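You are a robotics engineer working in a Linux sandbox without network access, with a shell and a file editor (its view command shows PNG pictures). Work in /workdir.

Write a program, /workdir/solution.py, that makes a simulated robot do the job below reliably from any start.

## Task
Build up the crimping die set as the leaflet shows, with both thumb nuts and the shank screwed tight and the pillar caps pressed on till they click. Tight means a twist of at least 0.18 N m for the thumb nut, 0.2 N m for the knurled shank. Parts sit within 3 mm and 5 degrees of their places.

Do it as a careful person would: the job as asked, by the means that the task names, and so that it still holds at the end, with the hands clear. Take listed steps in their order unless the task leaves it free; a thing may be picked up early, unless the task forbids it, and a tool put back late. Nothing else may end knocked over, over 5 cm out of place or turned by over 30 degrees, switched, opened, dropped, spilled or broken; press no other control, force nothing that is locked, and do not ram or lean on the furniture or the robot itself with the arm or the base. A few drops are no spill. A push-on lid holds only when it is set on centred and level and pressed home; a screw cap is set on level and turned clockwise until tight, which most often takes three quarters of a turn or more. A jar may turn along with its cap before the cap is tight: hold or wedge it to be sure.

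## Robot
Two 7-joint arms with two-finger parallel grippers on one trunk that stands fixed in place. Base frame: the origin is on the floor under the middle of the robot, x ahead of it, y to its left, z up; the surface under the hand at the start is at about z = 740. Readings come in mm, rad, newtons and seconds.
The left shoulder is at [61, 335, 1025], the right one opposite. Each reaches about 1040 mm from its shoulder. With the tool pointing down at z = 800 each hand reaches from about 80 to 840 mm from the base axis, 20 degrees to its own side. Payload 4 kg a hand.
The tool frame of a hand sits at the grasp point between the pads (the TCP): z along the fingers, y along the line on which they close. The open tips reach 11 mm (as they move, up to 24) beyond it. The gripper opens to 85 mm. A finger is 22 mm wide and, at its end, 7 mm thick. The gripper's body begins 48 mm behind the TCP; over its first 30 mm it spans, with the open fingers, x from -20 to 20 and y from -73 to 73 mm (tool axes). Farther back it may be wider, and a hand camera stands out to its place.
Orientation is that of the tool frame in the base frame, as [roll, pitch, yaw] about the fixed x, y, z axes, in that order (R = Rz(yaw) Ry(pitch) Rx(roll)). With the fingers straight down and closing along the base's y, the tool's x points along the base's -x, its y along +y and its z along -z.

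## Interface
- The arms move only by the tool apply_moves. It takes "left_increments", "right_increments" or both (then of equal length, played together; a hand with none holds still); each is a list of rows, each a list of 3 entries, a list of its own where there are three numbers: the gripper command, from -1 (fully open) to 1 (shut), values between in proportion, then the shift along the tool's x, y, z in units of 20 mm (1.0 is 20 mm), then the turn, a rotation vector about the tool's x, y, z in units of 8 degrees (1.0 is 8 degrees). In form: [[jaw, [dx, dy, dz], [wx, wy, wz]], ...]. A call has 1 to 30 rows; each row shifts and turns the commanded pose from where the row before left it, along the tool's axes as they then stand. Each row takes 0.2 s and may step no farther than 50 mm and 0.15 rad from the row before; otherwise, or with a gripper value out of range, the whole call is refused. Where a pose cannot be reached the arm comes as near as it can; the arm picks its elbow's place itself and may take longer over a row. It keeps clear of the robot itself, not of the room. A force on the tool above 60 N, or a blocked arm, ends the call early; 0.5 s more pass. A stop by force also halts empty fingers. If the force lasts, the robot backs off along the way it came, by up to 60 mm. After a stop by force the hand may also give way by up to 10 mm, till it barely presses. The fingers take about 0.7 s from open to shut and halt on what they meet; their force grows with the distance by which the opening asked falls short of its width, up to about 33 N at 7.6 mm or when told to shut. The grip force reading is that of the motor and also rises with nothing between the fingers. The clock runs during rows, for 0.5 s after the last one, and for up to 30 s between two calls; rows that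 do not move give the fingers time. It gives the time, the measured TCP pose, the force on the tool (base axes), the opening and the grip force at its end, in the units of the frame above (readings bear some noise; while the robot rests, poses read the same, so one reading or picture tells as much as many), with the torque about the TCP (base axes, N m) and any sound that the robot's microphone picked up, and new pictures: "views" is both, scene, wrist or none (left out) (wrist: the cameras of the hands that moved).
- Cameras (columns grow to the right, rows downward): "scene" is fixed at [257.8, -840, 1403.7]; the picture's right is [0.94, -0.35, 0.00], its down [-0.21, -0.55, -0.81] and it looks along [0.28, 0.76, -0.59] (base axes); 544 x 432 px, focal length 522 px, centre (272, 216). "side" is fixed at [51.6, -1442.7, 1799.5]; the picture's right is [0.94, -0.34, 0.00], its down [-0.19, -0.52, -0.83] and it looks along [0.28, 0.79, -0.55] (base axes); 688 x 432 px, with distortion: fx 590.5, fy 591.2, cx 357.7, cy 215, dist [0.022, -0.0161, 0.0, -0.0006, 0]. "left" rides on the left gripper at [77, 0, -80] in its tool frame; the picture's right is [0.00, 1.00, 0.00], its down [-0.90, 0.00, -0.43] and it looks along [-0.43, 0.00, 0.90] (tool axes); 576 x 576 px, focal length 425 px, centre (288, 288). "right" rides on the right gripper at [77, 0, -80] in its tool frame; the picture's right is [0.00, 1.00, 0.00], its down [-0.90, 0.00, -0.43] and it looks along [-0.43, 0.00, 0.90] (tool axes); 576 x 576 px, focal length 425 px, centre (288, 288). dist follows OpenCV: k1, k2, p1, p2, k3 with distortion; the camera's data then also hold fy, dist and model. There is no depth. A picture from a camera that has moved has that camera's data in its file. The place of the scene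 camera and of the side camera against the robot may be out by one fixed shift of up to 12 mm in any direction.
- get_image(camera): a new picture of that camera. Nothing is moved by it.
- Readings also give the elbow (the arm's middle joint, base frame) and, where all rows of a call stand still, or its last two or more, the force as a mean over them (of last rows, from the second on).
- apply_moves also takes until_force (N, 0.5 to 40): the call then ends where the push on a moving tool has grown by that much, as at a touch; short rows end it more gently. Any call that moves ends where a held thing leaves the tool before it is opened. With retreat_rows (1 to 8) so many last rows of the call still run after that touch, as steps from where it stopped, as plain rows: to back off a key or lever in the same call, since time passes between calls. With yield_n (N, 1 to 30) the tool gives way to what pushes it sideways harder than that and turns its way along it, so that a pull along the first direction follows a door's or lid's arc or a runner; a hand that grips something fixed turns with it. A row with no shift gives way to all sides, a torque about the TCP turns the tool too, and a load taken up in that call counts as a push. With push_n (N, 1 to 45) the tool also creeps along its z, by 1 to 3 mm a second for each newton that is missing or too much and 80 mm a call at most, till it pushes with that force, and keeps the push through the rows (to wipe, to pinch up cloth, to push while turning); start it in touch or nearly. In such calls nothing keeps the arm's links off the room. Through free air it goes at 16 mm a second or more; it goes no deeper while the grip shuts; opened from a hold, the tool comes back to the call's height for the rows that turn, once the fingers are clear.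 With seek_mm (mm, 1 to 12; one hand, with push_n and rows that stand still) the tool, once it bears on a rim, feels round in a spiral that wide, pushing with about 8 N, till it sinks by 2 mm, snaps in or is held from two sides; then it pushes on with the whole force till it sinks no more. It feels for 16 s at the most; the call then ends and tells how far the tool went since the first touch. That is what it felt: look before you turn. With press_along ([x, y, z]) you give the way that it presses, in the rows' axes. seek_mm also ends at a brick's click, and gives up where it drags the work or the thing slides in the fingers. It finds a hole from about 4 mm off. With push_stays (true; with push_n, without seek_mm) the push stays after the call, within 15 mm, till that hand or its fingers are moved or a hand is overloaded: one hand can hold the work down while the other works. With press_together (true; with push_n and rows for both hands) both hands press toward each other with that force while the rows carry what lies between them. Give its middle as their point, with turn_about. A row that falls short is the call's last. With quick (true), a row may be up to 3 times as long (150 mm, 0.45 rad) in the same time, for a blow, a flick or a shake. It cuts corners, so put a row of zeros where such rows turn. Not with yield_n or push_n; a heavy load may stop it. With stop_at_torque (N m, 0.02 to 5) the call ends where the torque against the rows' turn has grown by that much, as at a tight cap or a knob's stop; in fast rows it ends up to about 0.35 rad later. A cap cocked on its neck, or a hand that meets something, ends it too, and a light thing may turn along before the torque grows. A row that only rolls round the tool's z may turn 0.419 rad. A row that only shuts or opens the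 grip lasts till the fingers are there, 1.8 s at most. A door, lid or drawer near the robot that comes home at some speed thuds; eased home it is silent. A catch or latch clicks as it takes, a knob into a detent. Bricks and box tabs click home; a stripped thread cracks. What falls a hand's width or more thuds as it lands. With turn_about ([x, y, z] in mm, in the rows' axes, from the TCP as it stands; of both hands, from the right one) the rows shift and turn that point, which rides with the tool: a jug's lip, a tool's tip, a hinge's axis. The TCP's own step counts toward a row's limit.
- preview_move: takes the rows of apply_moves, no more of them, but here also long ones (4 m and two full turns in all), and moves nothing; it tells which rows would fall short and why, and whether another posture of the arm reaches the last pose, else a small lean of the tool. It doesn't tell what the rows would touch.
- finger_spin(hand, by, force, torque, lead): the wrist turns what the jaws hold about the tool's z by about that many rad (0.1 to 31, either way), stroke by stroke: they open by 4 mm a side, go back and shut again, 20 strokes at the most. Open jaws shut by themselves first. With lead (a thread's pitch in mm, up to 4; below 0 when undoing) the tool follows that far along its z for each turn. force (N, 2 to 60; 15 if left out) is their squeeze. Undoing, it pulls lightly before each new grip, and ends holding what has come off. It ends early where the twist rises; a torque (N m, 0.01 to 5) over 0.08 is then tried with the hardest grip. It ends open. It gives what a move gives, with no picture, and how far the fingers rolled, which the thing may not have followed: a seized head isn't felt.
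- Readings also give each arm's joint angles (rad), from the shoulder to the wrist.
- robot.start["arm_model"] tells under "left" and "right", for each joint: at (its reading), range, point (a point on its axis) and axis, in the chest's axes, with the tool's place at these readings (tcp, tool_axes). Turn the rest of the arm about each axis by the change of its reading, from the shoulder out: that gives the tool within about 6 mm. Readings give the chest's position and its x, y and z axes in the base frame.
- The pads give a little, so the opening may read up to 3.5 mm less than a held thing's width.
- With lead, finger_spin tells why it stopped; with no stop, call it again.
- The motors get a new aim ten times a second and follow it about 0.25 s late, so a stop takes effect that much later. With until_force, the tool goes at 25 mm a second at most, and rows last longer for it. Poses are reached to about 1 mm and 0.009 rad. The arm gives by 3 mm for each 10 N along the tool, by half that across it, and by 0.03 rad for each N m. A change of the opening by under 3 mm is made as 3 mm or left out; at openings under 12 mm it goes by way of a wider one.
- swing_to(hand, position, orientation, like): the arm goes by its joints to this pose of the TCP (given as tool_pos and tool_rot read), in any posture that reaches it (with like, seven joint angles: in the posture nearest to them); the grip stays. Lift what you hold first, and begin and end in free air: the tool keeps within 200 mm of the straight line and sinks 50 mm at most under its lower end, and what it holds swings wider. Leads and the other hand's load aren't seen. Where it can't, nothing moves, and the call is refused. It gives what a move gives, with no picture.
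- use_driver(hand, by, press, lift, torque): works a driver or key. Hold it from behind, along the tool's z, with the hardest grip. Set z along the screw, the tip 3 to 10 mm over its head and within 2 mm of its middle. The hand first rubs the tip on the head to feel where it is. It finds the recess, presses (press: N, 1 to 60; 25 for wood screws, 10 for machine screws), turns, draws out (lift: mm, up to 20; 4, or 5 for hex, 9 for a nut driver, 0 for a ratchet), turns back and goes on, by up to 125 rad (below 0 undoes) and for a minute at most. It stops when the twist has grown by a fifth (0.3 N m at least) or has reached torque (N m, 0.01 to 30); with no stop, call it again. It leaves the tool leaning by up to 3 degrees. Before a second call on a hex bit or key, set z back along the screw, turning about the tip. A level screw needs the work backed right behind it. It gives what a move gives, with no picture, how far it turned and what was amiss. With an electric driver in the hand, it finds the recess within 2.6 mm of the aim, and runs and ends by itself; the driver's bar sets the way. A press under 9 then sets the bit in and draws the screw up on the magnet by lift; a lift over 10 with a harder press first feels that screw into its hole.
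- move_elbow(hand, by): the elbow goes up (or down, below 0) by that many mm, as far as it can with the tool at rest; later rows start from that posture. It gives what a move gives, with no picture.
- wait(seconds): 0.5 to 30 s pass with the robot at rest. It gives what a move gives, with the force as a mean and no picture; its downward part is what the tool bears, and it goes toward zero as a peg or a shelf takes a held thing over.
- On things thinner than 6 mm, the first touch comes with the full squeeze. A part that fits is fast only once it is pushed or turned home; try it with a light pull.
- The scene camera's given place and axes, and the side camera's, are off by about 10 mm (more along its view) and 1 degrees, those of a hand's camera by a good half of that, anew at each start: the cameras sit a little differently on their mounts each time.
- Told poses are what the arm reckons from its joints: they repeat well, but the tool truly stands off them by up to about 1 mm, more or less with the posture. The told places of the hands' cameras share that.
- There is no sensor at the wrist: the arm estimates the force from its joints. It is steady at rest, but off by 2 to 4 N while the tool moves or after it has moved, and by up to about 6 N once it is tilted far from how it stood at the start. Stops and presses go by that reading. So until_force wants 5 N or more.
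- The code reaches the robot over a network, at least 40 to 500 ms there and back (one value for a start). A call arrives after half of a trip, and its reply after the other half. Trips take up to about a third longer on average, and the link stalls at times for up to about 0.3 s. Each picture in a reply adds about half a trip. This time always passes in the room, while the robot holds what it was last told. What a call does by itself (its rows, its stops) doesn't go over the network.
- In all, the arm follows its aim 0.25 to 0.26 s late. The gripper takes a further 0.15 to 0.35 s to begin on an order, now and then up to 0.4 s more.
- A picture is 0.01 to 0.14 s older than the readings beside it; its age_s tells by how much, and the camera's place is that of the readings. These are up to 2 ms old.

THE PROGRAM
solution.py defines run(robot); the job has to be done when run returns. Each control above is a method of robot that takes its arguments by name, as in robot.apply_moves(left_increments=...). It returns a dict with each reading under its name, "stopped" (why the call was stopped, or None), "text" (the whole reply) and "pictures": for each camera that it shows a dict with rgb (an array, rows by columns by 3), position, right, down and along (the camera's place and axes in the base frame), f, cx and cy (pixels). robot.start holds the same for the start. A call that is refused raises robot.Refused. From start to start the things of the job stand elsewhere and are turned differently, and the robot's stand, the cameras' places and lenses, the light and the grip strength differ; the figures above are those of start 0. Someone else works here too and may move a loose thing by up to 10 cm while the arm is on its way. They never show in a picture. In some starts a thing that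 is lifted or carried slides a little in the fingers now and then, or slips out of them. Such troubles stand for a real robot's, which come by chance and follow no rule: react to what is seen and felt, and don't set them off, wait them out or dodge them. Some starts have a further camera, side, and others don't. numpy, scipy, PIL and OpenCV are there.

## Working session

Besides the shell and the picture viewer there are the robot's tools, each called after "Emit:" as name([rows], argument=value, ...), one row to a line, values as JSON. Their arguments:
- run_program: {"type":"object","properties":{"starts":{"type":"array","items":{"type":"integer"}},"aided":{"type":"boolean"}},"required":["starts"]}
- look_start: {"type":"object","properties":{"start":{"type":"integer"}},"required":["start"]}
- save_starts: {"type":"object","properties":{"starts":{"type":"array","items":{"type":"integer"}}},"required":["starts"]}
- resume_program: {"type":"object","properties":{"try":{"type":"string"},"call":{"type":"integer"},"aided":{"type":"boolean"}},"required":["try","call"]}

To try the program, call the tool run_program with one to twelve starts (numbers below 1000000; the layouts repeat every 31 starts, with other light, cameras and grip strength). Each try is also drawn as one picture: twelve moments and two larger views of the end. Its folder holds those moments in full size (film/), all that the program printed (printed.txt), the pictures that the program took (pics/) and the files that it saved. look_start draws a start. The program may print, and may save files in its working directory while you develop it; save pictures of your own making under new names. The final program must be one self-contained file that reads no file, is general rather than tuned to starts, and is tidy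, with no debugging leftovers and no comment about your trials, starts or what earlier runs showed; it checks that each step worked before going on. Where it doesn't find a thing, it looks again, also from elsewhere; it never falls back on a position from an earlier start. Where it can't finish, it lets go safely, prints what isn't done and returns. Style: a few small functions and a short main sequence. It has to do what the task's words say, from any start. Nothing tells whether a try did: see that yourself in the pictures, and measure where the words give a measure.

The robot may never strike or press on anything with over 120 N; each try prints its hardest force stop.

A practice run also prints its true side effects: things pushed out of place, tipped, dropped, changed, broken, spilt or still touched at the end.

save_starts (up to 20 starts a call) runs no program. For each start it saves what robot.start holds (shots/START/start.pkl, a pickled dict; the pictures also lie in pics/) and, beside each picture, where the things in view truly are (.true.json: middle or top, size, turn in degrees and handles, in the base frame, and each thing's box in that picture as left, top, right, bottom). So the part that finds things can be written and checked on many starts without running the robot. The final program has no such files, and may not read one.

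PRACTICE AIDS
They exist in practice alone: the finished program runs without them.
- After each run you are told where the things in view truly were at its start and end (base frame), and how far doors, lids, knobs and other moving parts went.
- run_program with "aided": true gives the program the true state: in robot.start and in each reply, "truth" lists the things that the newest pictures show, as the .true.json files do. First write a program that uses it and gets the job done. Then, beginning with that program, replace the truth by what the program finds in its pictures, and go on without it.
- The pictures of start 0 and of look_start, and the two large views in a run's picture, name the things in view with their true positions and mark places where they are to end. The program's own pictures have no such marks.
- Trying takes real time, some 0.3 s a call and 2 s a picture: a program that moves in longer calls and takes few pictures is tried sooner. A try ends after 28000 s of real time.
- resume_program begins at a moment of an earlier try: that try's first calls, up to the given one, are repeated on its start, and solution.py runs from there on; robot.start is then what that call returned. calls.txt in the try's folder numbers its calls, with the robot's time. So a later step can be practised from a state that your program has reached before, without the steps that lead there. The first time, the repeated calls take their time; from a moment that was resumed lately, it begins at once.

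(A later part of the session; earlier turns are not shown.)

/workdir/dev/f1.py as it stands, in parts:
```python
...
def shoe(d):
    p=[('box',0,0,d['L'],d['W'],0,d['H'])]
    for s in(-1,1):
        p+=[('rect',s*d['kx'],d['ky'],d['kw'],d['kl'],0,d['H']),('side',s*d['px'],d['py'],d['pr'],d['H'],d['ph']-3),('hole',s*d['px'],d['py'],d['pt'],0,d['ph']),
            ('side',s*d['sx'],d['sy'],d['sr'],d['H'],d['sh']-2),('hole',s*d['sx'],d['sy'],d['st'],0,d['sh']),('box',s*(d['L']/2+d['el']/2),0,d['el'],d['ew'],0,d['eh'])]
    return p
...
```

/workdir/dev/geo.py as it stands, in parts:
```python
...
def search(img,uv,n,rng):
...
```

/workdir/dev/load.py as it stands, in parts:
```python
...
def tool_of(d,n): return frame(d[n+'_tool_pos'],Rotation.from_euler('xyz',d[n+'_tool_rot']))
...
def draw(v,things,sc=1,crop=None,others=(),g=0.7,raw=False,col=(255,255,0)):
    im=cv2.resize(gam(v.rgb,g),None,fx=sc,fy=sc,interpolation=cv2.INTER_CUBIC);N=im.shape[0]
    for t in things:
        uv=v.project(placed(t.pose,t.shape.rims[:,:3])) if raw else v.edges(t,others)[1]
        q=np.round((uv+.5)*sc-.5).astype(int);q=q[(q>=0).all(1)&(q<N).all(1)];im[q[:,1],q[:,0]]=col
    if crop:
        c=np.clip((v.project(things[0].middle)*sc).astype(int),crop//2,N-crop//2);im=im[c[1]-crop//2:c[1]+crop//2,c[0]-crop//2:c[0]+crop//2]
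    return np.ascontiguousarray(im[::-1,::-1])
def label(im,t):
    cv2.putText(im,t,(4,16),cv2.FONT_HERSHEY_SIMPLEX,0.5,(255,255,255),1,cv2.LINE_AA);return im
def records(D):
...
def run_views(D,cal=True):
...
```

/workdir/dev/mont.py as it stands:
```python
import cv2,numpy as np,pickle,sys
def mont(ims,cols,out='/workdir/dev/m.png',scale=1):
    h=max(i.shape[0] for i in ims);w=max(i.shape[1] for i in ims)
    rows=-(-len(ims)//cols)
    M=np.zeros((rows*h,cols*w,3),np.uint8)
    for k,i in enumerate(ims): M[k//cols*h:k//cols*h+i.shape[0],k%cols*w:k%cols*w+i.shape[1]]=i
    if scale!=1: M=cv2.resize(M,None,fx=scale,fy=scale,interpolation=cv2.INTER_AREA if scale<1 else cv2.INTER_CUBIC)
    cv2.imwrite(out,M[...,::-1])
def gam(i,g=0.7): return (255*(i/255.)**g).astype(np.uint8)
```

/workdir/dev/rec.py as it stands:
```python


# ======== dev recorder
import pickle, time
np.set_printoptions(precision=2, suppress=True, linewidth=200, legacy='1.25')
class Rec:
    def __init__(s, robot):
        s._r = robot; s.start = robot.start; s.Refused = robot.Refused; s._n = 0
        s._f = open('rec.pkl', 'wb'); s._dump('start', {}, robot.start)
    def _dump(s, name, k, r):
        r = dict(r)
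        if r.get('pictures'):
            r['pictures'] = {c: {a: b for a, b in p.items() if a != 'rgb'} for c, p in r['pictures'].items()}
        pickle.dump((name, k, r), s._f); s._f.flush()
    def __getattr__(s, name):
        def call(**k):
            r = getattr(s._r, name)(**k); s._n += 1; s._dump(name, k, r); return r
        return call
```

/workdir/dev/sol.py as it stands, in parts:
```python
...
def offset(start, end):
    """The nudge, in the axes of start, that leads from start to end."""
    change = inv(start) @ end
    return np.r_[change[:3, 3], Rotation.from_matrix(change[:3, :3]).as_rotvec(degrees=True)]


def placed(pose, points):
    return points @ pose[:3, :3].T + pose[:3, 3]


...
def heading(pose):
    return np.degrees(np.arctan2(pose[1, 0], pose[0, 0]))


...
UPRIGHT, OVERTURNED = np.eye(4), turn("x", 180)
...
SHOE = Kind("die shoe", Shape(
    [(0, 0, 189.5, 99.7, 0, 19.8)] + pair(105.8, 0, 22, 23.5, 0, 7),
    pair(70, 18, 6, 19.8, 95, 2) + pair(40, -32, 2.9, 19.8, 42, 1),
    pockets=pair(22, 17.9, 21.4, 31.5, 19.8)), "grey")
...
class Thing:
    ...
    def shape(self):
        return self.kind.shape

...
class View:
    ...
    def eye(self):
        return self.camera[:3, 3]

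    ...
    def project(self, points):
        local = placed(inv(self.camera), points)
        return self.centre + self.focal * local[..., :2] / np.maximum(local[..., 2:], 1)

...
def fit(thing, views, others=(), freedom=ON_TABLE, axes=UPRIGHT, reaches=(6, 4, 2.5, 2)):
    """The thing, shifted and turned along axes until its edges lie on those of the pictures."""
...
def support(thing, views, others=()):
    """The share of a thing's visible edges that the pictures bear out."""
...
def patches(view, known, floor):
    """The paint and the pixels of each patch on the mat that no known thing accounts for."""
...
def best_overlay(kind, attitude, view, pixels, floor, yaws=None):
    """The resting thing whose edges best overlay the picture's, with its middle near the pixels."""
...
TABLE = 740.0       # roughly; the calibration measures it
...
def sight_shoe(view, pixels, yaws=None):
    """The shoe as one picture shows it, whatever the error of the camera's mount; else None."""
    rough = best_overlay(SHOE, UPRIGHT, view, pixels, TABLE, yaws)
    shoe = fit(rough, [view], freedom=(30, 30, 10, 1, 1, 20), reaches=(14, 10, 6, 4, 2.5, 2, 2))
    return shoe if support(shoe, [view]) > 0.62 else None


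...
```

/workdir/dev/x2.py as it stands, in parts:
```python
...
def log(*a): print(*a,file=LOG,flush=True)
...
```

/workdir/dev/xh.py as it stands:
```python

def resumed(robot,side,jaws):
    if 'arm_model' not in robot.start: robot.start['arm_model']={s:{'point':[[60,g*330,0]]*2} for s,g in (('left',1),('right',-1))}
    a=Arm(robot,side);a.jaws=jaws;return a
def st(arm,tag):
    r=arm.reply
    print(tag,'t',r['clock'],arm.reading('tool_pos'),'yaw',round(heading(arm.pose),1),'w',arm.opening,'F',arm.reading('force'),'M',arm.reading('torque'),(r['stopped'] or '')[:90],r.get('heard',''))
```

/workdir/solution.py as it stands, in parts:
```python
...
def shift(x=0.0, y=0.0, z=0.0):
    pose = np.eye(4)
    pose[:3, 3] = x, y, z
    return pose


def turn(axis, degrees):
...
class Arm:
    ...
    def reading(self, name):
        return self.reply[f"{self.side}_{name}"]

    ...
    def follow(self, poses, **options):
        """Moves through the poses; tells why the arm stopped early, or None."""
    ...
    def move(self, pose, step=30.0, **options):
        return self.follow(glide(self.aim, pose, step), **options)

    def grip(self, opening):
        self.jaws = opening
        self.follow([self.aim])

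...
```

Emit:
run_program(starts=[1,2,3,4,5,6], aided=true)

```text
start 1: the program ran to its end; ended at 1258 s after 688 calls; force stops 0; side effects: none; picture: runs/014_start1/film.png
truly, at the start (base frame, mm): brass strip guide middle [621.0, 277.0, 745.0], turned 130.0 degrees; punch plate middle [667.0, -435.0, 763.0], turned 74.0 degrees; backing plate middle [564.0, -222.0, 745.0], turned 60.0 degrees; grooved anvil middle [708.0, 10.0, 751.0], turned -153.0 degrees; blue die spring middle [480.0, 207.0, 762.0], turned 70.0 degrees; curling punch middle [756.0, -283.0, 763.0], turned -155.0 degrees; grooved anvil middle [543.0, 387.0, 751.0], turned 174.0 degrees; blue die spring middle [777.0, 116.0, 762.0], turned -104.0 degrees; curling punch middle [534.0, -78.0, 763.0], turned -148.0 degrees; thumb nut middle [487.0, -15.0, 747.0], turned -16.0 degrees; red pillar cap middle [459.0, -71.0, 749.0], turned -148.0 degrees; thumb nut middle [688.0, 451.0, 747.0], turned 167.0 degrees; red pillar cap middle [569.0, -334.0, 749.0], turned 80.0 degrees; knurled shank middle [724.0, 120.0, 756.0], turned -118.0 degrees
truly, at the end (base frame, mm): brass strip guide middle [586.0, 50.0, 765.0], turned 90.0 degrees; punch plate middle [635.0, 51.0, 828.0], turned 90.0 degrees; backing plate middle [563.0, -220.0, 745.0], turned 60.0 degrees; grooved anvil middle [636.0, 28.0, 763.0], turned -90.0 degrees; blue die spring middle [635.0, 121.0, 782.0], turned 75.0 degrees; curling punch middle [635.0, 29.0, 806.0], turned -148.0 degrees; grooved anvil middle [634.0, 72.0, 763.0], turned 90.0 degrees; blue die spring middle [635.0, -20.0, 782.0], turned -122.0 degrees; curling punch middle [635.0, 73.0, 806.0], turned -151.0 degrees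; thumb nut middle [585.0, 90.0, 777.0], turned -8.0 degrees; red pillar cap middle [635.0, 120.0, 832.0], turned -148.0 degrees; thumb nut middle [585.0, 10.0, 777.0], turned 119.0 degrees; red pillar cap middle [635.0, -20.0, 832.0], turned 75.0 degrees; knurled shank middle [635.0, 51.0, 855.0], turned -151.0 degrees

start 2: the program ran to its end; ended at 1462 s after 833 calls; force stops 0; side effects: none; picture: runs/014_start2/film.png
truly, at the start (base frame, mm): brass strip guide middle [869.0, 274.0, 745.0], turned -10.0 degrees; punch plate middle [733.0, -26.0, 763.0], turned -113.0 degrees; backing plate middle [560.0, -161.0, 745.0], turned 129.0 degrees; grooved anvil middle [520.0, 31.0, 751.0], turned 30.0 degrees; blue die spring middle [759.0, 177.0, 762.0], turned -36.0 degrees; curling punch middle [448.0, -248.0, 763.0], turned -62.0 degrees; grooved anvil middle [441.0, -155.0, 751.0], turned 107.0 degrees; blue die spring middle [534.0, 246.0, 762.0], turned 39.0 degrees; curling punch middle [402.0, -295.0, 763.0], turned 77.0 degrees; thumb nut middle [463.0, 96.0, 747.0], turned 110.0 degrees; red pillar cap middle [667.0, -287.0, 749.0], turned 60.0 degrees; thumb nut middle [672.0, 210.0, 747.0], turned -69.0 degrees; red pillar cap middle [571.0, -323.0, 749.0], turned -7.0 degrees; knurled shank middle [645.0, 262.0, 756.0], turned -77.0 degrees
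truly, at the end (base frame, mm): brass strip guide middle [586.0, 0.0, 765.0], turned -90.0 degrees; punch plate middle [635.0, 0.0, 828.0], turned -90.0 degrees; backing plate middle [634.0, 0.0, 834.0], turned 90.0 degrees; grooved anvil middle [635.0, 22.0, 763.0], turned 90.0 degrees; blue die spring middle [635.0, -70.0, 782.0], turned -38.0 degrees; curling punch middle [635.0, 22.0, 806.0], turned -60.0 degrees; grooved anvil middle [636.0, -22.0, 763.0], turned 90.0 degrees; blue die spring middle [635.0, 69.0, 782.0], turned 52.0 degrees; curling punch middle [635.0, -21.0, 806.0], turned 74.0 degrees; thumb nut middle [585.0, 40.0, 777.0], turned 113.0 degrees; red pillar cap middle [635.0, 70.0, 832.0], turned 88.0 degrees; thumb nut middle [585.0, -40.0, 777.0], turned -116.0 degrees; red pillar cap middle [635.0, -70.0, 832.0], turned 30.0 degrees; knurled shank middle [635.0, 0.0, 855.0], turned -96.0 degrees

start 3: the program ran to its end; ended at 873 s after 502 calls; force stops 0; side effects: none; picture: runs/014_start3/film.png
truly, at the start (base frame, mm): brass strip guide middle [529.0, 15.0, 745.0], turned 97.0 degrees; punch plate middle [403.0, 159.0, 763.0], turned 106.0 degrees; backing plate middle [588.0, -148.0, 745.0], turned -11.0 degrees; grooved anvil middle [554.0, 302.0, 751.0], turned -145.0 degrees; blue die spring middle [520.0, 106.0, 762.0], turned -109.0 degrees; curling punch middle [752.0, -155.0, 763.0], turned 40.0 degrees; grooved anvil middle [831.0, 410.0, 751.0], turned 75.0 degrees; blue die spring middle [708.0, 218.0, 762.0], turned -170.0 degrees; curling punch middle [673.0, 156.0, 763.0], turned -156.0 degrees; thumb nut middle [551.0, 245.0, 747.0], turned -60.0 degrees; red pillar cap middle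 [594.0, -71.0, 749.0], turned 45.0 degrees; thumb nut middle [730.0, 391.0, 747.0], turned -47.0 degrees; red pillar cap middle [432.0, -52.0, 749.0], turned 134.0 degrees; knurled shank middle [615.0, 253.0, 756.0], turned -150.0 degrees
truly, at the end (base frame, mm): brass strip guide middle [585.0, 100.0, 765.0], turned 90.0 degrees; punch plate middle [635.0, 101.0, 828.0], turned 90.0 degrees; backing plate middle [635.0, 101.0, 824.0], turned -90.0 degrees; grooved anvil middle [558.0, 242.0, 751.0], turned -120.0 degrees; blue die spring middle [635.0, 171.0, 782.0], turned -105.0 degrees; curling punch middle [747.0, -145.0, 763.0], turned 44.0 degrees; grooved anvil middle [831.0, 410.0, 751.0], turned 75.0 degrees; blue die spring middle [634.0, 31.0, 782.0], turned -128.0 degrees; curling punch middle [673.0, 156.0, 763.0], turned -156.0 degrees; thumb nut middle [507.0, 244.0, 747.0], turned -105.0 degrees; red pillar cap middle [635.0, 170.0, 832.0], turned 13.0 degrees; thumb nut middle [585.0, 60.0, 777.0], turned -66.0 degrees; red pillar cap middle [635.0, 30.0, 832.0], turned 164.0 degrees; knurled shank middle [635.0, 101.0, 855.0], turned -150.0 degrees

start 4: the program ran to its end; ended at 1426 s after 690 calls; force stops 0; side effects: none; picture: runs/014_start4/film.png
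truly, at the start (base frame, mm): brass strip guide middle [412.0, 235.0, 745.0], turned -18.0 degrees; punch plate middle [742.0, -34.0, 763.0], turned -65.0 degrees; backing plate middle [786.0, -282.0, 745.0], turned 37.0 degrees; grooved anvil middle [553.0, 214.0, 751.0], turned -79.0 degrees; blue die spring middle [513.0, 271.0, 762.0], turned -7.0 degrees; curling punch middle [561.0, -89.0, 763.0], turned 178.0 degrees; grooved anvil middle [713.0, 325.0, 751.0], turned 102.0 degrees; blue die spring middle [524.0, 323.0, 762.0], turned 32.0 degrees; curling punch middle [612.0, -124.0, 763.0], turned -111.0 degrees; thumb nut middle [720.0, 107.0, 747.0], turned 24.0 degrees; red pillar cap middle [462.0, -61.0, 749.0], turned -103.0 degrees; thumb nut middle [731.0, 380.0, 747.0], turned 19.0 degrees; red pillar cap middle [672.0, -314.0, 749.0], turned 48.0 degrees; knurled shank middle [428.0, 92.0, 756.0], turned 87.0 degrees
truly, at the end (base frame, mm): brass strip guide middle [412.0, 235.0, 745.0], turned -18.0 degrees; punch plate middle [635.0, 49.0, 828.0], turned -90.0 degrees; backing plate middle [634.0, 50.0, 834.0], turned 90.0 degrees; grooved anvil middle [553.0, 214.0, 751.0], turned -79.0 degrees; blue die spring middle [636.0, 120.0, 782.0], turned 7.0 degrees; curling punch middle [635.0, 71.0, 806.0], turned 180.0 degrees; grooved anvil middle [713.0, 325.0, 751.0], turned 102.0 degrees; blue die spring middle [635.0, -20.0, 782.0], turned 30.0 degrees; curling punch middle [634.0, 28.0, 806.0], turned -105.0 degrees; thumb nut middle [585.0, 90.0, 777.0], turned -15.0 degrees; red pillar cap middle [635.0, 120.0, 832.0], turned -135.0 degrees; thumb nut middle [585.0, 10.0, 777.0], turned 7.0 degrees; red pillar cap middle [635.0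, -20.0, 832.0], turned 75.0 degrees; knurled shank middle [635.0, 49.0, 855.0], turned 64.0 degrees

start 5: the program crashed; ended at 44 s after 25 calls; force stops 0; side effects: none; picture: runs/014_start5/film.png
truly, at the start (base frame, mm): brass strip guide middle [727.0, 136.0, 745.0], turned -26.0 degrees; punch plate middle [504.0, -254.0, 763.0], turned 60.0 degrees; backing plate middle [540.0, -404.0, 745.0], turned -2.0 degrees; grooved anvil middle [478.0, -127.0, 751.0], turned -50.0 degrees; blue die spring middle [489.0, -73.0, 762.0], turned -65.0 degrees; curling punch middle [736.0, 17.0, 763.0], turned -75.0 degrees; grooved anvil middle [627.0, 199.0, 751.0], turned -94.0 degrees; blue die spring middle [438.0, 21.0, 762.0], turned -164.0 degrees; curling punch middle [527.0, -123.0, 763.0], turned 79.0 degrees; thumb nut middle [772.0, 333.0, 747.0], turned 52.0 degrees; red pillar cap middle [632.0, -344.0, 749.0], turned -42.0 degrees; thumb nut middle [637.0, 265.0, 747.0], turned 43.0 degrees; red pillar cap middle [703.0, -451.0, 749.0], turned -173.0 degrees; knurled shank middle [704.0, 263.0, 756.0], turned -106.0 degrees
truly, at the end (base frame, mm): brass strip guide middle [727.0, 136.0, 745.0], turned -26.0 degrees; punch plate middle [504.0, -254.0, 763.0], turned 60.0 degrees; backing plate middle [540.0, -404.0, 745.0], turned -2.0 degrees; grooved anvil middle [478.0, -127.0, 751.0], turned -50.0 degrees; blue die spring middle [489.0, -73.0, 762.0], turned -65.0 degrees; curling punch middle [736.0, 17.0, 763.0], turned -75.0 degrees; grooved anvil middle [627.0, 199.0, 751.0], turned -94.0 degrees; blue die spring middle [438.0, 21.0, 762.0], turned -164.0 degrees; curling punch middle [527.0, -123.0,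 763.0], turned 79.0 degrees; thumb nut middle [772.0, 333.0, 747.0], turned 52.0 degrees; red pillar cap middle [632.0, -344.0, 749.0], turned -42.0 degrees; thumb nut middle [637.0, 265.0, 747.0], turned 43.0 degrees; red pillar cap middle [703.0, -451.0, 749.0], turned -173.0 degrees; knurled shank middle [704.0, 263.0, 756.0], turned -106.0 degrees
Traceback (most recent call last):
  File "solution.py", line 673, in run
    shoe,cv=calibrate(a,shoe); out[a.side]=(a.mount_error,shoe.pose); a.move(a.home)
            ~~~~~~~~~^^^^^^^^
  File "solution.py", line 610, in calibrate
    raise Setback(f"the {arm.side} hand's camera could not be calibrated on the shoe")
<run_path>.Setback: the right hand's camera could not be calibrated on the shoe

start 6: the program ran to its end; ended at 640 s after 355 calls; force stops 0; side effects: none; picture: runs/014_start6/film.png
truly, at the start (base frame, mm): brass strip guide middle [709.0, 317.0, 745.0], turned -4.0 degrees; punch plate middle [383.0, -258.0, 763.0], turned -163.0 degrees; backing plate middle [696.0, -433.0, 745.0], turned -151.0 degrees; grooved anvil middle [652.0, 218.0, 751.0], turned 167.0 degrees; blue die spring middle [741.0, 41.0, 762.0], turned -178.0 degrees; curling punch middle [476.0, -116.0, 763.0], turned -64.0 degrees; grooved anvil middle [676.0, 391.0, 751.0], turned 119.0 degrees; blue die spring middle [342.0, 373.0, 762.0], turned 78.0 degrees; curling punch middle [526.0, -372.0, 763.0], turned 117.0 degrees; thumb nut middle [449.0, 241.0, 747.0], turned -67.0 degrees; red pillar cap middle [520.0, 29.0, 749.0], turned 129.0 degrees; thumb nut middle [540.0, 196.0, 747.0], turned -124.0 degrees; red pillar cap middle [712.0, -41.0, 749.0], turned 40.0 degrees; knurled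 shank middle [407.0, 183.0, 756.0], turned -120.0 degrees
truly, at the end (base frame, mm): brass strip guide middle [709.0, 317.0, 745.0], turned -4.0 degrees; punch plate middle [384.0, -259.0, 763.0], turned -161.0 degrees; backing plate middle [647.0, 14.0, 775.0], turned -92.0 degrees; grooved anvil middle [652.0, 218.0, 751.0], turned 167.0 degrees; blue die spring middle [741.0, 41.0, 762.0], turned -178.0 degrees; curling punch middle [629.0, 35.0, 764.0], turned 10.0 degrees; grooved anvil middle [635.0, -23.0, 763.0], turned 90.0 degrees; blue die spring middle [342.0, 373.0, 762.0], turned 78.0 degrees; curling punch middle [644.0, -37.0, 766.0], turned 116.0 degrees; thumb nut middle [548.0, 56.0, 747.0], turned -173.0 degrees; red pillar cap middle [517.0, 37.0, 749.0], turned 117.0 degrees; thumb nut middle [518.0, 14.0, 752.0], turned -48.0 degrees; red pillar cap middle [720.0, 0.0, 749.0], turned 42.0 degrees; knurled shank middle [542.0, -4.0, 753.0], turned 177.0 degrees
```

```bash
cd /workdir/runs; grep -h 'stroke\|range' 014_start1/log.txt | cut -c1-110; for s in 1 2 3 4 6; do echo "#### $s"; grep -m1 ' grip t' 014_start$s/log.txt | cut -c1-40; grep 'stroke' 014_start$s/log.txt | awk '{print $2, $11}' | awk '$2>0.1' | tr '\n' ';'; echo; grep "heard" 014_start$s/log.txt | sed 's/ t .*{/ {/' | tr '\n' ';'; echo;  grep -B1 'lost\|SLIP\|no plan\|travel\|!' 014_start$s/log.txt | grep -v '^--' | sed 's/  */ /g' | cut -c1-170 | head -24; done
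```

```text
   range -100 15 up 6.002051231093901
   stroke 5.11 [-0.08, 0.07, 0.0, 0.11, -0.01, 0.17, 0.0, -0.09] 0.02 [-4.7, 1.2, 2.0]
   stroke 5.43 [-0.07, -0.06, -0.01, 0.03, -0.04, -0.04, -0.04, -0.03] -0.03 [-3.5, 0.3, 1.3]
   stroke 5.75 [0.15, 0.0, 0.03, -0.06, -0.08, -0.06, 0.02, -0.1] -0.01 [-4.9, -0.3, 1.6]
   stroke 6.07 [-0.1, -0.04, 0.07, 0.19, -0.1, 0.04, -0.06, 0.02] 0.0 [-3.7, 0.6, 2.0]
   stroke 6.39 [0.29, 0.46, 0.36, 0.14, 0.05, 0.36, 0.25, -0.21] 0.21 [1.5, -0.6, 2.7]
   stroke 6.71 [0.14, 0.19, 0.43, 0.34, -0.08, 0.51, 0.23, -0.15] 0.2 [0.0, -0.3, 3.0]
   range -15 100 up 6.398096546829038
   stroke 5.11 [-0.06, -0.06, 0.08, -0.03, 0.0, -0.12, -0.07, -0.05] -0.04 [-1.7, -0.7, 1.1]
   stroke 5.43 [0.06, 0.13, -0.01, -0.04, -0.07, -0.03, 0.03, 0.11] 0.02 [-1.1, -1.9, 0.4]
   stroke 5.75 [0.01, -0.08, -0.11, -0.01, 0.01, 0.05, 0.02, -0.13] -0.03 [-1.7, 1.0, 0.6]
   stroke 6.07 [-0.02, -0.01, 0.04, 0.02, -0.02, -0.02, 0.11, 0.01] 0.01 [-1.5, 1.2, 0.3]
   stroke 6.39 [0.28, 0.1, -0.01, 0.57, 0.39, 0.26, -0.14, 0.48] 0.24 [0.5, 2.0, 2.0]
   stroke 6.71 [0.11, 0.41, -0.01, -0.15, 0.64, 0.14, -0.07, 0.55] 0.2 [-2.3, 1.2, 0.7]
   range -100 100 up 7.500326531351561
   stroke 5.56 [0.04, 0.06, -0.01, 0.09, 0.01, 0.12, 0.11, -0.02] 0.05 [-0.2, 1.5, 1.3]
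   stroke 6.11 [0.05, 0.07, 0.13, 0.02, 0.07, 0.23, 0.46, 0.28] 0.16 [1.8, 1.1, 1.6]
   stroke 6.67 [0.49, 0.73, 0.52, 0.49, 0.4, 0.34, 0.42, 0.28] 0.46 [1.0, 1.9, 3.2]
#### 1
   grip t 85.6 w 30.1 gf 40.3 F [1.3, 1.
6.39 0.21;6.71 0.2;6.39 0.24;6.71 0.2;6.11 0.16;6.67 0.46;
   press 20 {'heard': 'snap'};   press 20 {'heard': 'snap'};
== grooved anvil 22 right tilt 10 yaws 153 90 call 68
 travel None [ 2.41 1.92 -1.75 -0.04 0.31 0.01] None 43.2 [709.1, 8.4, 815.8]
 inhand [ 1.95 0.01 -0.1 -0.09 -0.52 0.1 ]
 travel None [ 1.81 1.06 -2.38 0.12 0.06 0.3 ] None 25.9 [585.3, 6.6, 820.4]
 inhand [ 0. 0.25 -0.53 0.21 0.17 0.13]
 travel stopped in row 4 (right hand): the held thing left the tool; the commanded pose is now the measured one [-273.71 -70.63 48.77 -0.07 0.24 29.77] None 0.0 [563.8, -
 hover t 925.3 w 0.0 gf 30.7 F [0.4, 0.0, 1.4] M [-0.1, -0.14, -0.11] stopped in row 4 (right hand): the held thing left the tool; the commanded pose is now the measured 
 SLIPPED
#### 2
   grip t 88.0 w 30.0 gf 24.5 F [1.0, 1.
6.39 0.14;7.03 0.13;7.35 0.12;7.67 0.13;8.31 0.12;6.71 0.13;7.67 0.13;6.67 0.18;7.22 0.14;7.78 0.11;8.33 0.16;
   press 20 {'heard': 'snap'};   press 20 {'heard': 'snap'};
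== red pillar cap 70 right tilt 0 yaws 127 90 call 805
 travel None [ 2.2 0.1 2.9 0.61 -0.12 -0.63] None 36.0 [572.4, -321.3, 805.1]
#### 3
   grip t 86.3 w 30.0 gf 40.7 F [0.7, -0
6.39 0.24;6.71 0.25;6.67 0.37;7.22 0.34;
   hover {'heard': 'thud'};   hover {'heard': 'thud'};   press 25 {'heard': 'snap'};   press 20 {'heard': 'snap'};
 inhand [ 0.4 0.08 0.35 -0.21 0.11 0.15]
 travel stopped in row 11 (left hand): the held thing left the tool; the commanded pose is now the measured one [-75.63 34.15 -84.53 0.26 0.08 23.44] thud 0.0 [601.5, 197
 hover t 90.2 w 0.0 gf 32.5 F [-1.5, 0.5, -0.2] M [-0.04, -0.17, -0.03] stopped in row 11 (left hand): the held thing left the tool; the commanded pose is now the measure
 SLIPPED
no plan grooved anvil
 above [-1.3 -2.02 -0. 0. 0. 0. ] 0.17
 lost
 inhand [-0.67 -0.8 -0.42 -0.03 -0.03 0.12]
 travel stopped in row 10 (right hand): the held thing left the tool; the commanded pose is now the measured one [-172.34 141.48 -71.92 -2.85 -0.26 15.33] thud 0.0 [723.9
 hover t 497.6 w 0.0 gf 29.4 F [0.8, 0.7, 0.0] M [-0.07, -0.07, -0.07] stopped in row 10 (right hand): the held thing left the tool; the commanded pose is now the measure
 SLIPPED
 above [ 0.86 -0.28 0. 0. 0. -0. ] 0.0
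 lost
#### 4
   grip t 110.5 w 26.1 gf 40.0 F [2.3, 0
6.71 0.21;7.0 0.15;6.67 0.2;7.0 0.11;7.33 0.14;6.67 0.29;7.22 0.23;
   press 25 {'heard': 'snap'};   press 20 {'heard': 'snap'};
== grooved anvil -22 left tilt 0 yaws 101 90 call 46
 travel None [ 394.9 452.57 -236.33 -0.1 0.23 -76.59] None 43.6 [184.1, -260.0, 1048.4]
 above [0. 0. 0. 0. 0. 0.] 0.0
 lost
== grooved anvil 22 left tilt 0 yaws 102 90 call 49
 travel None [ 462.14 638.54 -236.73 -0.01 0.24 -75.59] None 43.6 [184.5, -259.8, 1048.8]
 above [ 0. 0. 0. 0. 0. -0.] 0.0
 lost
== brass strip guide 0 left tilt 0 yaws 162 90 call 53
 travel None [ -63.46 540.88 -242.67 -0.12 0.19 -15.59] None 34.3 [184.5, -259.8, 1048.8]
 above [0. 0. 0. 0. 0. 0.] 0.0
 lost
== curling punch 22 right tilt 0 yaws 126 120 call 480
 travel None [-79.49 -4.6 -12.44 2.05 -1.32 10.13] None 29.0 [561.6, -185.6, 854.2]
#### 6
   grip t 82.9 w 30.0 gf 35.8 F [0.9, -1


== grooved anvil -22 left tilt 0 yaws 167 90 call 46
 travel None [-281.52 474.29 -181.62 -0.1 -0.08 -65.02] None 43.7 [271.0, -180.8, 993.7]
 above [-0. 0. 0. 0. 0. -0.] 0.0
 lost
== grooved anvil 22 left tilt 0 yaws 119 90 call 49
 travel None [-3.29 0.58 -2.72 0.21 0.11 -0.21] None 43.7 [673.9, 393.6, 814.8]
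 above [ 0.4 1.96 -0. 0. 0. -0.09] 0.12
 lost
 above [ 0.43 0.85 0. -0. 0. -0. ] 0.13
 lost
 above [ 0.41 0.93 0. -0. 0. -0. ] 0.15
 lost
 inhand [ 0.99 -0.01 -0.67 0.09 0. -0.16]
 travel stopped in row 7 (right hand): the held thing left the tool; the commanded pose is now the measured one [-247.92 -242.65 -8.51 -0.25 0.24 70.69] None 24.7 [390.9,
 hover t 208.8 w 24.7 gf 1.8 F [0.8, -1.2, -0.3] M [0.18, 0.09, 0.0] stopped in row 7 (right hand): the held thing left the tool; the commanded pose is now the measured o
 SLIPPED
 above [-0.19 -0.35 -0. 0. 0. 0. ] 0.17
 lost
 hover t 628.8 w 0.0 gf 29.7 F [-0.3, -0.4, 0.2] M [-0.05, 0.1, -0.1] 
 SLIPPED
```

```bash
cd /workdir/runs; grep -A16 '== knurled' 014_start2/log.txt | grep '==\|stroke\|range' | cut -c1-120;grep -A18 '== knurled' 014_start4/log.txt | grep 'stroke' | tail -3| cut -c1-120; cd ../dev; python3 - <<'E'
from load import *
R=records('../runs/014_start2')
import re
c=int(re.search(r'knurled.*call (\d+)',open('../runs/014_start2/log.txt').read())[1])
for i in range(c+55,c+125):
    n,k,r=R[i]
    for s in('left','right'):
        if s+'_increments' in k: print(f"{i}:{heading(tool_of(r,s)):.0f},{r[s+'_width']},{r[s+'_torque'][2]}",end='  ')
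E
```

```text
== knurled shank 0 left tilt 0 yaws 118 120 call 646
   range -100 100 up 7.3007163649962195
   stroke 5.56 [-0.1, -0.08, -0.03, -0.07, -0.03, -0.05, -0.11, -0.11] -0.07 [0.6, -1.2, -0.2]
   stroke 6.11 [-0.06, -0.01, -0.19, -0.09, -0.05, -0.05, 0.03, 0.13] -0.04 [3.2, 0.4, 0.4]
   stroke 6.67 [0.15, 0.3, 0.08, 0.18, 0.24, 0.26, 0.06, 0.21] 0.18 [-0.3, -0.2, 2.6]
   stroke 7.22 [0.03, 0.0, 0.19, 0.25, 0.16, 0.23, 0.16, 0.09] 0.14 [0.1, -0.2, 2.3]
   stroke 7.78 [0.03, -0.04, 0.18, 0.1, 0.25, 0.11, 0.08, 0.15] 0.11 [2.5, -1.6, 2.6]
   stroke 8.33 [0.09, -0.01, 0.05, 0.2, 0.26, 0.26, 0.16, 0.26] 0.16 [0.2, 0.2, 1.9]
   stroke 6.11 [0.0, 0.02, -0.09, -0.01, -0.07, 0.06, 0.07, 0.23] 0.03 [1.6, 3.3, 3.4]
   stroke 6.67 [0.2, 0.21, 0.11, 0.16, 0.36, 0.42, 0.41, 0.46] 0.29 [1.4, 0.7, 2.8]
   stroke 7.22 [0.3, 0.24, 0.14, 0.15, 0.22, 0.18, 0.25, 0.38] 0.23 [4.4, 1.4, 1.4]
701:40,26.8,-0.04  702:-148,26.8,-0.08  703:-160,26.8,0.02  704:-160,32.0,0.01  705:40,32.0,-0.05  706:40,26.8,-0.01  707:-147,26.8,-0.04  708:-160,26.8,-0.05  709:-160,32.4,-0.04  710:40,32.4,-0.07  711:40,26.8,-0.02  712:15,26.8,-0.1  713:-10,26.8,-0.08  714:-35,26.8,-0.03  715:-60,26.8,-0.07  716:-85,26.8,-0.03  717:-110,26.8,-0.05  718:-135,26.8,-0.11  719:-160,26.8,-0.11  720:-160,31.6,-0.07  721:40,31.6,0.0  722:40,26.8,0.04  723:15,26.8,-0.06  724:-10,26.8,-0.01  725:-35,26.8,-0.19  726:-60,26.8,-0.09  727:-85,26.8,-0.05  728:-110,26.8,-0.05  729:-135,26.4,0.03  730:-160,26.8,0.13  731:-160,32.0,-0.05  732:40,32.0,-0.09  733:40,26.4,-0.11  734:15,26.4,0.15  735:-10,26.8,0.3  736:-35,26.8,0.08  737:-60,26.8,0.18  738:-85,26.8,0.24  739:-110,26.8,0.26  740:-135,26.8,0.06  741:-160,26.8,0.21  742:-160,32.0,-0.01  743:40,32.0,-0.09  744:40,26.8,-0.11  745:15,26.4,0.03  746:-10,26.4,0.0  747:-35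,26.4,0.19  748:-59,26.8,0.25  749:-85,26.8,0.16  750:-110,26.8,0.23  751:-135,26.8,0.16  752:-160,26.8,0.09  753:-160,32.0,-0.07  754:40,32.0,-0.01  755:40,26.8,0.06  756:15,26.8,0.03  757:-10,26.8,-0.04  758:-34,26.4,0.18  759:-60,26.4,0.1  760:-85,26.8,0.25  761:-110,26.8,0.11  762:-135,26.8,0.08  763:-160,26.8,0.15  764:-160,32.0,-0.06  765:40,32.0,0.08  766:40,26.8,0.11  767:15,26.8,0.09  768:-10,26.8,-0.01  769:-35,26.8,0.05  770:-60,26.4,0.2  
```

```bash
cd /workdir/dev; cat > x3.py <<'E'
def run(robot):
    a=resumed(robot,'left',0);st(a,'start')
    def yaw():
        t=robot.get_image(camera='left')['truth']
        t=t['things'] if isinstance(t,dict) and 'things' in t else t
        if isinstance(t,dict): t=[x for v in t.values() for x in (v['things'] if isinstance(v,dict) else v)]
        return [int(x['yaw']) for x in t if 'shank' in x['name']][:1]
    p=a.aim;out=[]
    for i in range(1,31):
        a.move(p@turn('z',3*i));out.append((3*i,*yaw(),a.reading('torque')[2]))
    print(out)
    for k in range(3): a.reply=robot.wait(seconds=2);print(a.reading('torque')[2],end=' ')
    for name,step,dz in (('8/row',8,0),('8/row',8,0),('23/row',23,0),('23/row',23,0),('deep',8,-9),('high',8,12)):
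        a.grip(33);a.move(shift(z=dz)@p@turn('z',-90));a.grip(0);q=a.aim
        a.follow([q@turn('z',step*i) for i in range(1,int(170/step))]);print(name,yaw(),a.reading('torque')[2],a.reply.get('heard'))
    a.grip(33);a.move(p)
    for tq in (0.2,0.25,0.3,0.4):
        r=robot.finger_spin(hand='left',by=2.0,torque=tq,lead=0.2);print(tq,r['text'][r['text'].index('fingers rolled'):].replace('\n','|'),yaw())
E
cat src/*.py rec.py xh.py x3.py > ../solution.py
```

```text
(no output)
```

Emit:
resume_program(try="014_start2", call=727, aided=true)

```text
start 2: the program ran to its end; ended at 1476 s after 103 calls; force stops 0; side effects: none; picture: runs/015_start2/film.png
truly, at the start (base frame, mm): brass strip guide middle [869.0, 274.0, 745.0], turned -10.0 degrees; punch plate middle [733.0, -26.0, 763.0], turned -113.0 degrees; backing plate middle [560.0, -161.0, 745.0], turned 129.0 degrees; grooved anvil middle [520.0, 31.0, 751.0], turned 30.0 degrees; blue die spring middle [759.0, 177.0, 762.0], turned -36.0 degrees; curling punch middle [448.0, -248.0, 763.0], turned -62.0 degrees; grooved anvil middle [441.0, -155.0, 751.0], turned 107.0 degrees; blue die spring middle [534.0, 246.0, 762.0], turned 39.0 degrees; curling punch middle [402.0, -295.0, 763.0], turned 77.0 degrees; thumb nut middle [463.0, 96.0, 747.0], turned 110.0 degrees; red pillar cap middle [667.0, -287.0, 749.0], turned 60.0 degrees; thumb nut middle [672.0, 210.0, 747.0], turned -69.0 degrees; red pillar cap middle [571.0, -323.0, 749.0], turned -7.0 degrees; knurled shank middle [645.0, 262.0, 756.0], turned -77.0 degrees
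truly, at the end (base frame, mm): brass strip guide middle [586.0, 0.0, 765.0], turned -90.0 degrees; punch plate middle [635.0, 1.0, 828.0], turned -90.0 degrees; backing plate middle [634.0, 1.0, 834.0], turned 90.0 degrees; grooved anvil middle [635.0, 22.0, 763.0], turned 90.0 degrees; blue die spring middle [636.0, -70.0, 782.0], turned -37.0 degrees; curling punch middle [635.0, 23.0, 806.0], turned -60.0 degrees; grooved anvil middle [636.0, -22.0, 763.0], turned 90.0 degrees; blue die spring middle [635.0, 70.0, 782.0], turned 53.0 degrees; curling punch middle [635.0, -21.0, 806.0], turned 74.0 degrees; thumb nut middle [585.0, 40.0, 777.0], turned 113.0 degrees; red pillar cap middle [667.0, -287.0, 749.0], turned 60.0 degrees; thumb nut middle [585.0, -40.0, 777.0], turned -116.0 degrees; red pillar cap middle [571.0, -323.0, 749.0], turned -7.0 degrees; knurled shank middle [635.0, 1.0, 855.0], turned -93.0 degrees; crimping die set leaflet middle [925.0, -43.0, 873.0], turned -89.0 degrees
start t 1284.3 [635.7, 0.5, 874.5] yaw -85.1 w 26.8 F [-0.6, 0.2, 1.1] M [-0.09, -0.12, -0.05]  
[(3, -43, 0.04), (6, -46, 0.1), (9, -49, -0.09), (12, -52, -0.12), (15, -55, -0.07), (18, -58, 0.04), (21, -61, -0.09), (24, -64, -0.03), (27, -67, -0.05), (30, -70, 0.04), (33, -73, 0.06), (36, -73, 0.03), (39, -73, -0.1), (42, -73, -0.1), (45, -73, 0.04), (48, -74, 0.17), (51, -77, 0.16), (54, -79, 0.17), (57, -81, 0.27), (60, -83, 0.37), (63, -84, 0.26), (66, -84, 0.16), (69, -85, 0.12), (72, -85, 0.15), (75, -85, 0.04), (78, -85, 0.05), (81, -86, 0.18), (84, -86, 0.14), (87, -86, 0.19), (90, -86, 0.12)]
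0.06 0.05 0.06 8/row [-86] 0.15 None
8/row [-88] 0.02 None
23/row [-89] -0.02 None
23/row [-89] 0.02 None
deep [-90] -0.13 None
high [-91] 0.2 None
0.2 fingers rolled: 0.122|strokes: 2|stopped: the twist at the wrist rose to the torque asked for [-91]
0.25 fingers rolled: 0.733|strokes: 4|stopped: the twist at the wrist rose to the torque asked for [-91]
0.3 fingers rolled: 0.663|strokes: 2|stopped: the twist at the wrist rose to the torque asked for [-91]
0.4 fingers rolled: 2.007|strokes: 3 [-93]
```

```bash
cd /workdir/dev; cat > tj.py <<'E'
from load import *
R=records('../runs/'+sys.argv[1]);side=sys.argv[2];t=0
for i,(n,k,r) in enumerate(R):
    if int(sys.argv[3])<=i<int(sys.argv[4]) and (n in('start','swing_to','move_elbow') or n=='apply_moves' and len(k.get(side+'_increments',[]))>1):
        T=tool_of(r,side);print(i,n[:5],len(k.get(side+'_increments',[])),f"dt {r['clock']-t:.1f}",T[:3,3].round(),round(np.degrees(np.arctan2(-T[0,1],T[1,1]))),np.degrees(r[side+'_joint angles']).round().astype(int),np.round(r[side+'_elbow']),r.get(side+" joints allow a turn about the tool's z of"),(r['stopped'] or '')[:70])
    t=r.get('clock',t)
E
python3 tj.py 014_start4 left 0 50; python3 tj.py 014_start6 left 0 52; python3 tj.py 014_start5 right 0 30; python3 - <<'E'
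from load import *
print(np.degrees(records('../runs/014_start4')[0][2]['arm_model']['left']['range']).round().tolist())
m=records('../runs/014_start4')[0][2]['arm_model']['left']
for k in m: 
    if k!='range': print(k,np.round(m[k],2).tolist())
V=run_views('../runs/014_start5')+run_views('../runs/014_start6')[13:20]
mont([label(draw(v,[]),f'{v.call} {v.arm.side}') for i,v in enumerate(V)],7,'m.png',0.45)
E
```

```text
0 start 0 dt 0.0 [ 442.  316. 1106.] 0 [  58   18   77   87  -18   89 -161] [ 143.  218. 1422.] None 
2 apply 12 dt 3.1 [ 386.  381. 1064.] 78 [  41   60  131  101  -47  117 -175] [ 347.  102. 1232.] [6.283, 0.0] 
27 apply 14 dt 3.7 [460.  19. 904.] -12 [  89   80  115  108  -83   94 -145] [  86.  -85. 1093.] [6.283, -0.524] 
30 apply 3 dt 2.9 [506.  81. 927.] -11 [  69   67  101   86  -68  101 -147] [ 215.  -29. 1180.] [6.283, -0.524] 
33 apply 5 dt 2.5 [478. -55. 926.] -11 [  76   70   99   72  -73  104 -169] [ 169.  -52. 1165.] [6.283, 0.0] 
36 apply 12 dt 2.1 [485. -53. 926.] -3 [  72   79  115   71  -88  117 -175] [ 202.  -60. 1097.] [6.109, 0.0] 
39 apply 12 dt 1.8 [485. -53. 926.] -3 [  72   79  115   71  -88  117 -175] [ 202.  -60. 1098.] [6.109, 0.0] 
42 apply 12 dt 1.7 [485. -53. 926.] -3 [  72   79  115   71  -88  117 -175] [ 202.  -60. 1098.] [6.109, 0.0] 
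45 apply 17 dt 5.0 [ 170. -272. 1063.] -138 [  98   58   89   36  -68  115 -100] [  19.  -26. 1245.] [1.571, -1.222] 
46 apply 6 dt 3.6 [ 170. -273. 1063.] 176 [ 98  56  82  36 -63 113 -56] [  23.  -20. 1255.] [0.175, -2.094] 
47 apply 16 dt 2.6 [ 184. -260. 1048.] 178 [100  61  99  44 -75 116 -48] [   6.  -38. 1223.] [0.0, -2.094] 
0 start 0 dt 0.0 [ 498.  382. 1059.] 0 [  19   20   38   83  -12   81 -161] [ 201.  287. 1419.] None 
2 apply 12 dt 3.1 [ 394.  389. 1059.] 78 [  39   61  130  101  -49  118 -175] [ 357.  111. 1227.] [6.283, 0.0] 
27 apply 15 dt 3.8 [459. -20. 898.] -11 [  89   83  116  103  -86   96 -153] [  78.  -88. 1070.] [5.76, -0.349] 
30 apply 3 dt 1.5 [506.  42. 923.] -11 [  70   69  100   81  -70  103 -153] [ 209.  -36. 1170.] [6.283, -0.349] 
33 apply 5 dt 2.1 [478. -96. 922.] -11 [  74   75  106   64  -83  111 -175] [ 183.  -60. 1127.] [6.283, 0.0] 
36 apply 12 dt 1.1 [478. -96. 922.] -11 [  74   75  106   64  -83  110 -175] [ 183.  -59. 1127.] [6.109, 0.0] 
39 apply 12 dt 1.1 [478. -96. 922.] -11 [  74   75  106   64  -83  110 -175] [ 183.  -59. 1127.] [6.109, 0.0] 
42 apply 12 dt 1.1 [478. -96. 922.] -11 [  74   75  106   64  -83  110 -175] [ 183.  -59. 1127.] [6.109, 0.0] 
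45 apply 17 dt 2.9 [ 271. -182.  995.] -83 [ 100   65  104   68  -71  111 -123] [   5.  -51. 1194.] [0.524, -0.873] 
46 apply 6 dt 3.3 [ 271. -182.  994.] -128 [100  64 101  67 -69 109 -78] [   6.  -47. 1205.] [0.349, -1.571] 
47 apply 18 dt 1.7 [ 271. -181.  994.] -128 [100  64 101  68 -69 109 -78] [   5.  -47. 1205.] [0.349, -1.571] 
50 apply 29 dt 6.7 [674. 394. 815.] 119 [ 17  62  55  66 -49  74  95] [ 421.  229. 1216.] [2.269, -4.887] 
0 start 0 dt 0.0 [ 512. -182. 1042.] 0 [ -9  30 -47  76  22  82 144] [ 264. -371. 1391.] None 
1 apply 12 dt 3.0 [ 380. -390. 1060.] -90 [-36   4 -26 100   1  76  99] [  77. -349. 1445.] [4.712, -1.396] 
3 apply 12 dt 3.1 [ 520.  -80. 1060.] 0 [  6  37 -46  62  25  91 134] [ 307. -309. 1365.] [5.934, -0.873] 
6 apply 12 dt 3.3 [ 380. -390. 1061.] -90 [-36   4 -27 101   1  76  99] [  75. -349. 1445.] [4.712, -1.396] 
7 apply 14 dt 7.3 [530. -53. 886.] 0 [ 11  39 -41  98  54  48 102] [ 315. -286. 1356.] [6.283, -1.396] 
10 apply 3 dt 1.5 [ 563. -123.  910.] 0 [ -3  48 -51  76  37  73 131] [ 369. -354. 1309.] [6.283, -1.047] 
13 apply 5 dt 1.9 [564.  17. 910.] 0 [ 17  55 -47  58  38  81 125] [ 391. -239. 1268.] [5.934, -1.047] 
16 apply 12 dt 3.3 [622. -14. 910.] -90 [ 19  56 -30  47  25  82  49] [ 391. -221. 1261.] [4.363, -2.269] 
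19 apply 12 dt 3.3 [661. -52. 909.] 180 [ 21  57 -12  41  10  83 -29] [ 390. -209. 1256.] [2.793, -3.84] 
22 apply 12 dt 3.6 [623. -91. 910.] 90 [  25   47    5   59   -4   73 -111] [ 343. -203. 1309.] [1.396, -5.585] 
25 apply 17 dt 4.5 [ 379. -390. 1060.] -135 [-28   3 -18 101   1  76  55] [  75. -344. 1445.] [4.014, -2.094] 
[[-175.0, 175.0], [-126.0, 126.0], [-175.0, 175.0], [2.0, 145.0], [-175.0, 175.0], [-117.0, 117.0], [-175.0, 175.0]]
at [1.01, 0.32, 1.35, 1.51, -0.31, 1.56, -2.81]
point [[60.0, 330.0, -128.4], [64.5, 332.9, 0.0], [105.5, 280.1, 199.6], [143.1, 218.1, 397.2], [341.9, 280.7, 392.2], [442.0, 315.3, 390.7], [442.3, 315.2, 223.2]]
axis [[0.0, 0.0, -1.0], [0.84, 0.53, 0.0], [0.17, -0.27, 0.95], [-0.31, 0.9, 0.31], [0.94, 0.33, -0.01], [-0.33, 0.94, 0.0], [0.0, 0.0, -1.0]]Traceback (most recent call last):
  File "<stdin>", line 5, in <module>
    return _wrapfunc(a, 'round', decimals=decimals, out=out)
    return _wrapit(obj, method, *args, **kwds)
    result = getattr(arr, method)(*args, **kwds)
numpy._core._exceptions._UFuncOutputCastingError: Cannot cast ufunc 'multiply' output from dtype('float64') to dtype('bool') with casting rule 'same_kind'
```

View /workdir/dev/m.png

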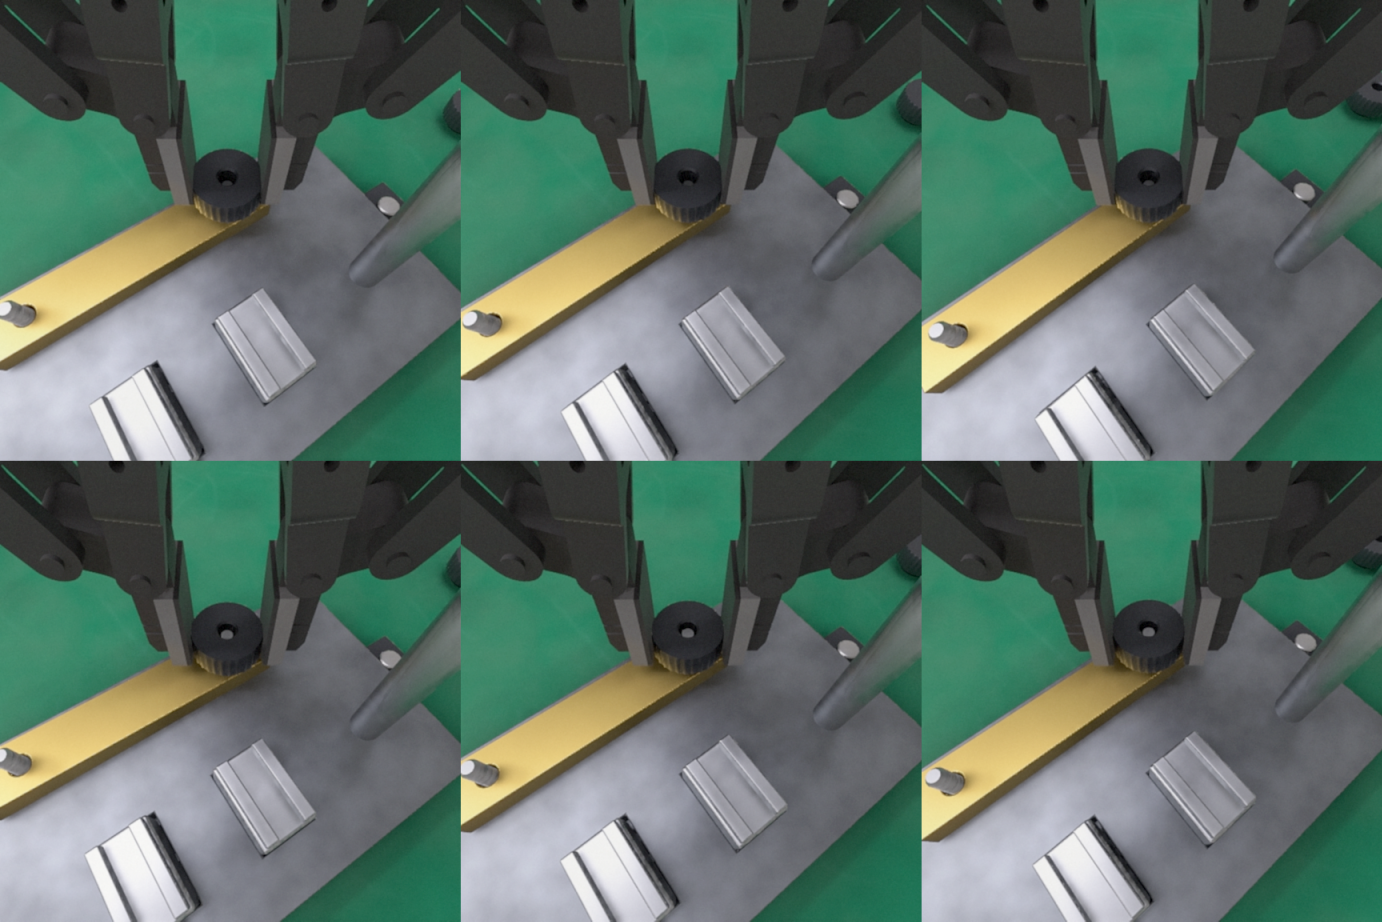

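```bash
cd /workdir/dev; python3 tj.py 014_start4 right 478 492; python3 - <<'E'
from load import *
V=run_views('../runs/014_start5')+run_views('../runs/014_start6')[13:20]
mont([label(draw(v,[]),f'{v.call} {v.arm.side}') for i,v in enumerate(V)],7,'m.png',0.42)
v=V[0]
for paint,pixels,area in patches(v,[],TABLE):
    if paint=='grey' and 9000<area<50000:
        s=sight_shoe(v,pixels);print(area,s and offset(np.eye(4),s.pose))
        if s: shoe=s
for v in V[1:7]:
    ex=placed(shoe.pose,SHOE.shape.points)
    rough=best_overlay(SHOE,UPRIGHT,v,v.project(ex),TABLE,[heading(shoe.pose)])
    s=fit(rough,[v],freedom=(30,30,10,1,1,20),reaches=(14,10,6,4,2.5,2,2));print(offset(shoe.pose,rough.pose),offset(shoe.pose,s.pose),support(s,[v]))
E
```

```text
482 apply 17 dt 5.3 [ 562. -186.  854.] -136 [ 32  43  28  85 -23  61  46] [ 309. -183. 1331.] [4.363, -3.316] 
485 apply 10 dt 5.3 [ 611. -123.  802.] -126 [ 33  53  24  74 -22  58  49] [ 346. -154. 1278.] [4.363, -2.967] 
489 apply 16 dt 4.7 [634.  29. 888.] -120 [ 39  60  24  38 -21  84  36] [ 350. -106. 1231.] [3.84, -2.618] 
10349.904641120213 None
18216.140664925068 [622.48 -52.58 726.65   0.11   0.53 -90.64]
[ -7.43 -13.27  13.23   0.27  -0.41  -0.  ] [ -5.06 -11.89  14.83   1.42   0.68   0.97] 0.3077683864240608
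[-1.73 -1.63 13.33  0.27 -0.41 -0.  ] [ 0.31  1.76  0.54 -0.13 -0.12 -0.12] 0.7848427306697414
[ 2.73  2.47 13.38  0.27 -0.41 -0.  ] [ 1.63  2.57 13.2   0.73 -1.3  -0.45] 0.3726040270426455
[-13.85 -10.37  13.2    0.27  -0.41  -0.  ] [-3.03 -9.38  4.16  0.9  -2.52 -0.22] 0.38571267357586064
[-4.03  4.01 13.34  0.27 -0.41 -0.  ] [-5.18 -7.45  2.39 -1.54 -0.93  2.7 ] 0.2915805554584311
[53.1  -2.51 13.71  0.27 -0.41 -0.  ] [51.59 -2.78  0.66 -0.22 -0.84 -0.01] 0.21540043845778048
```

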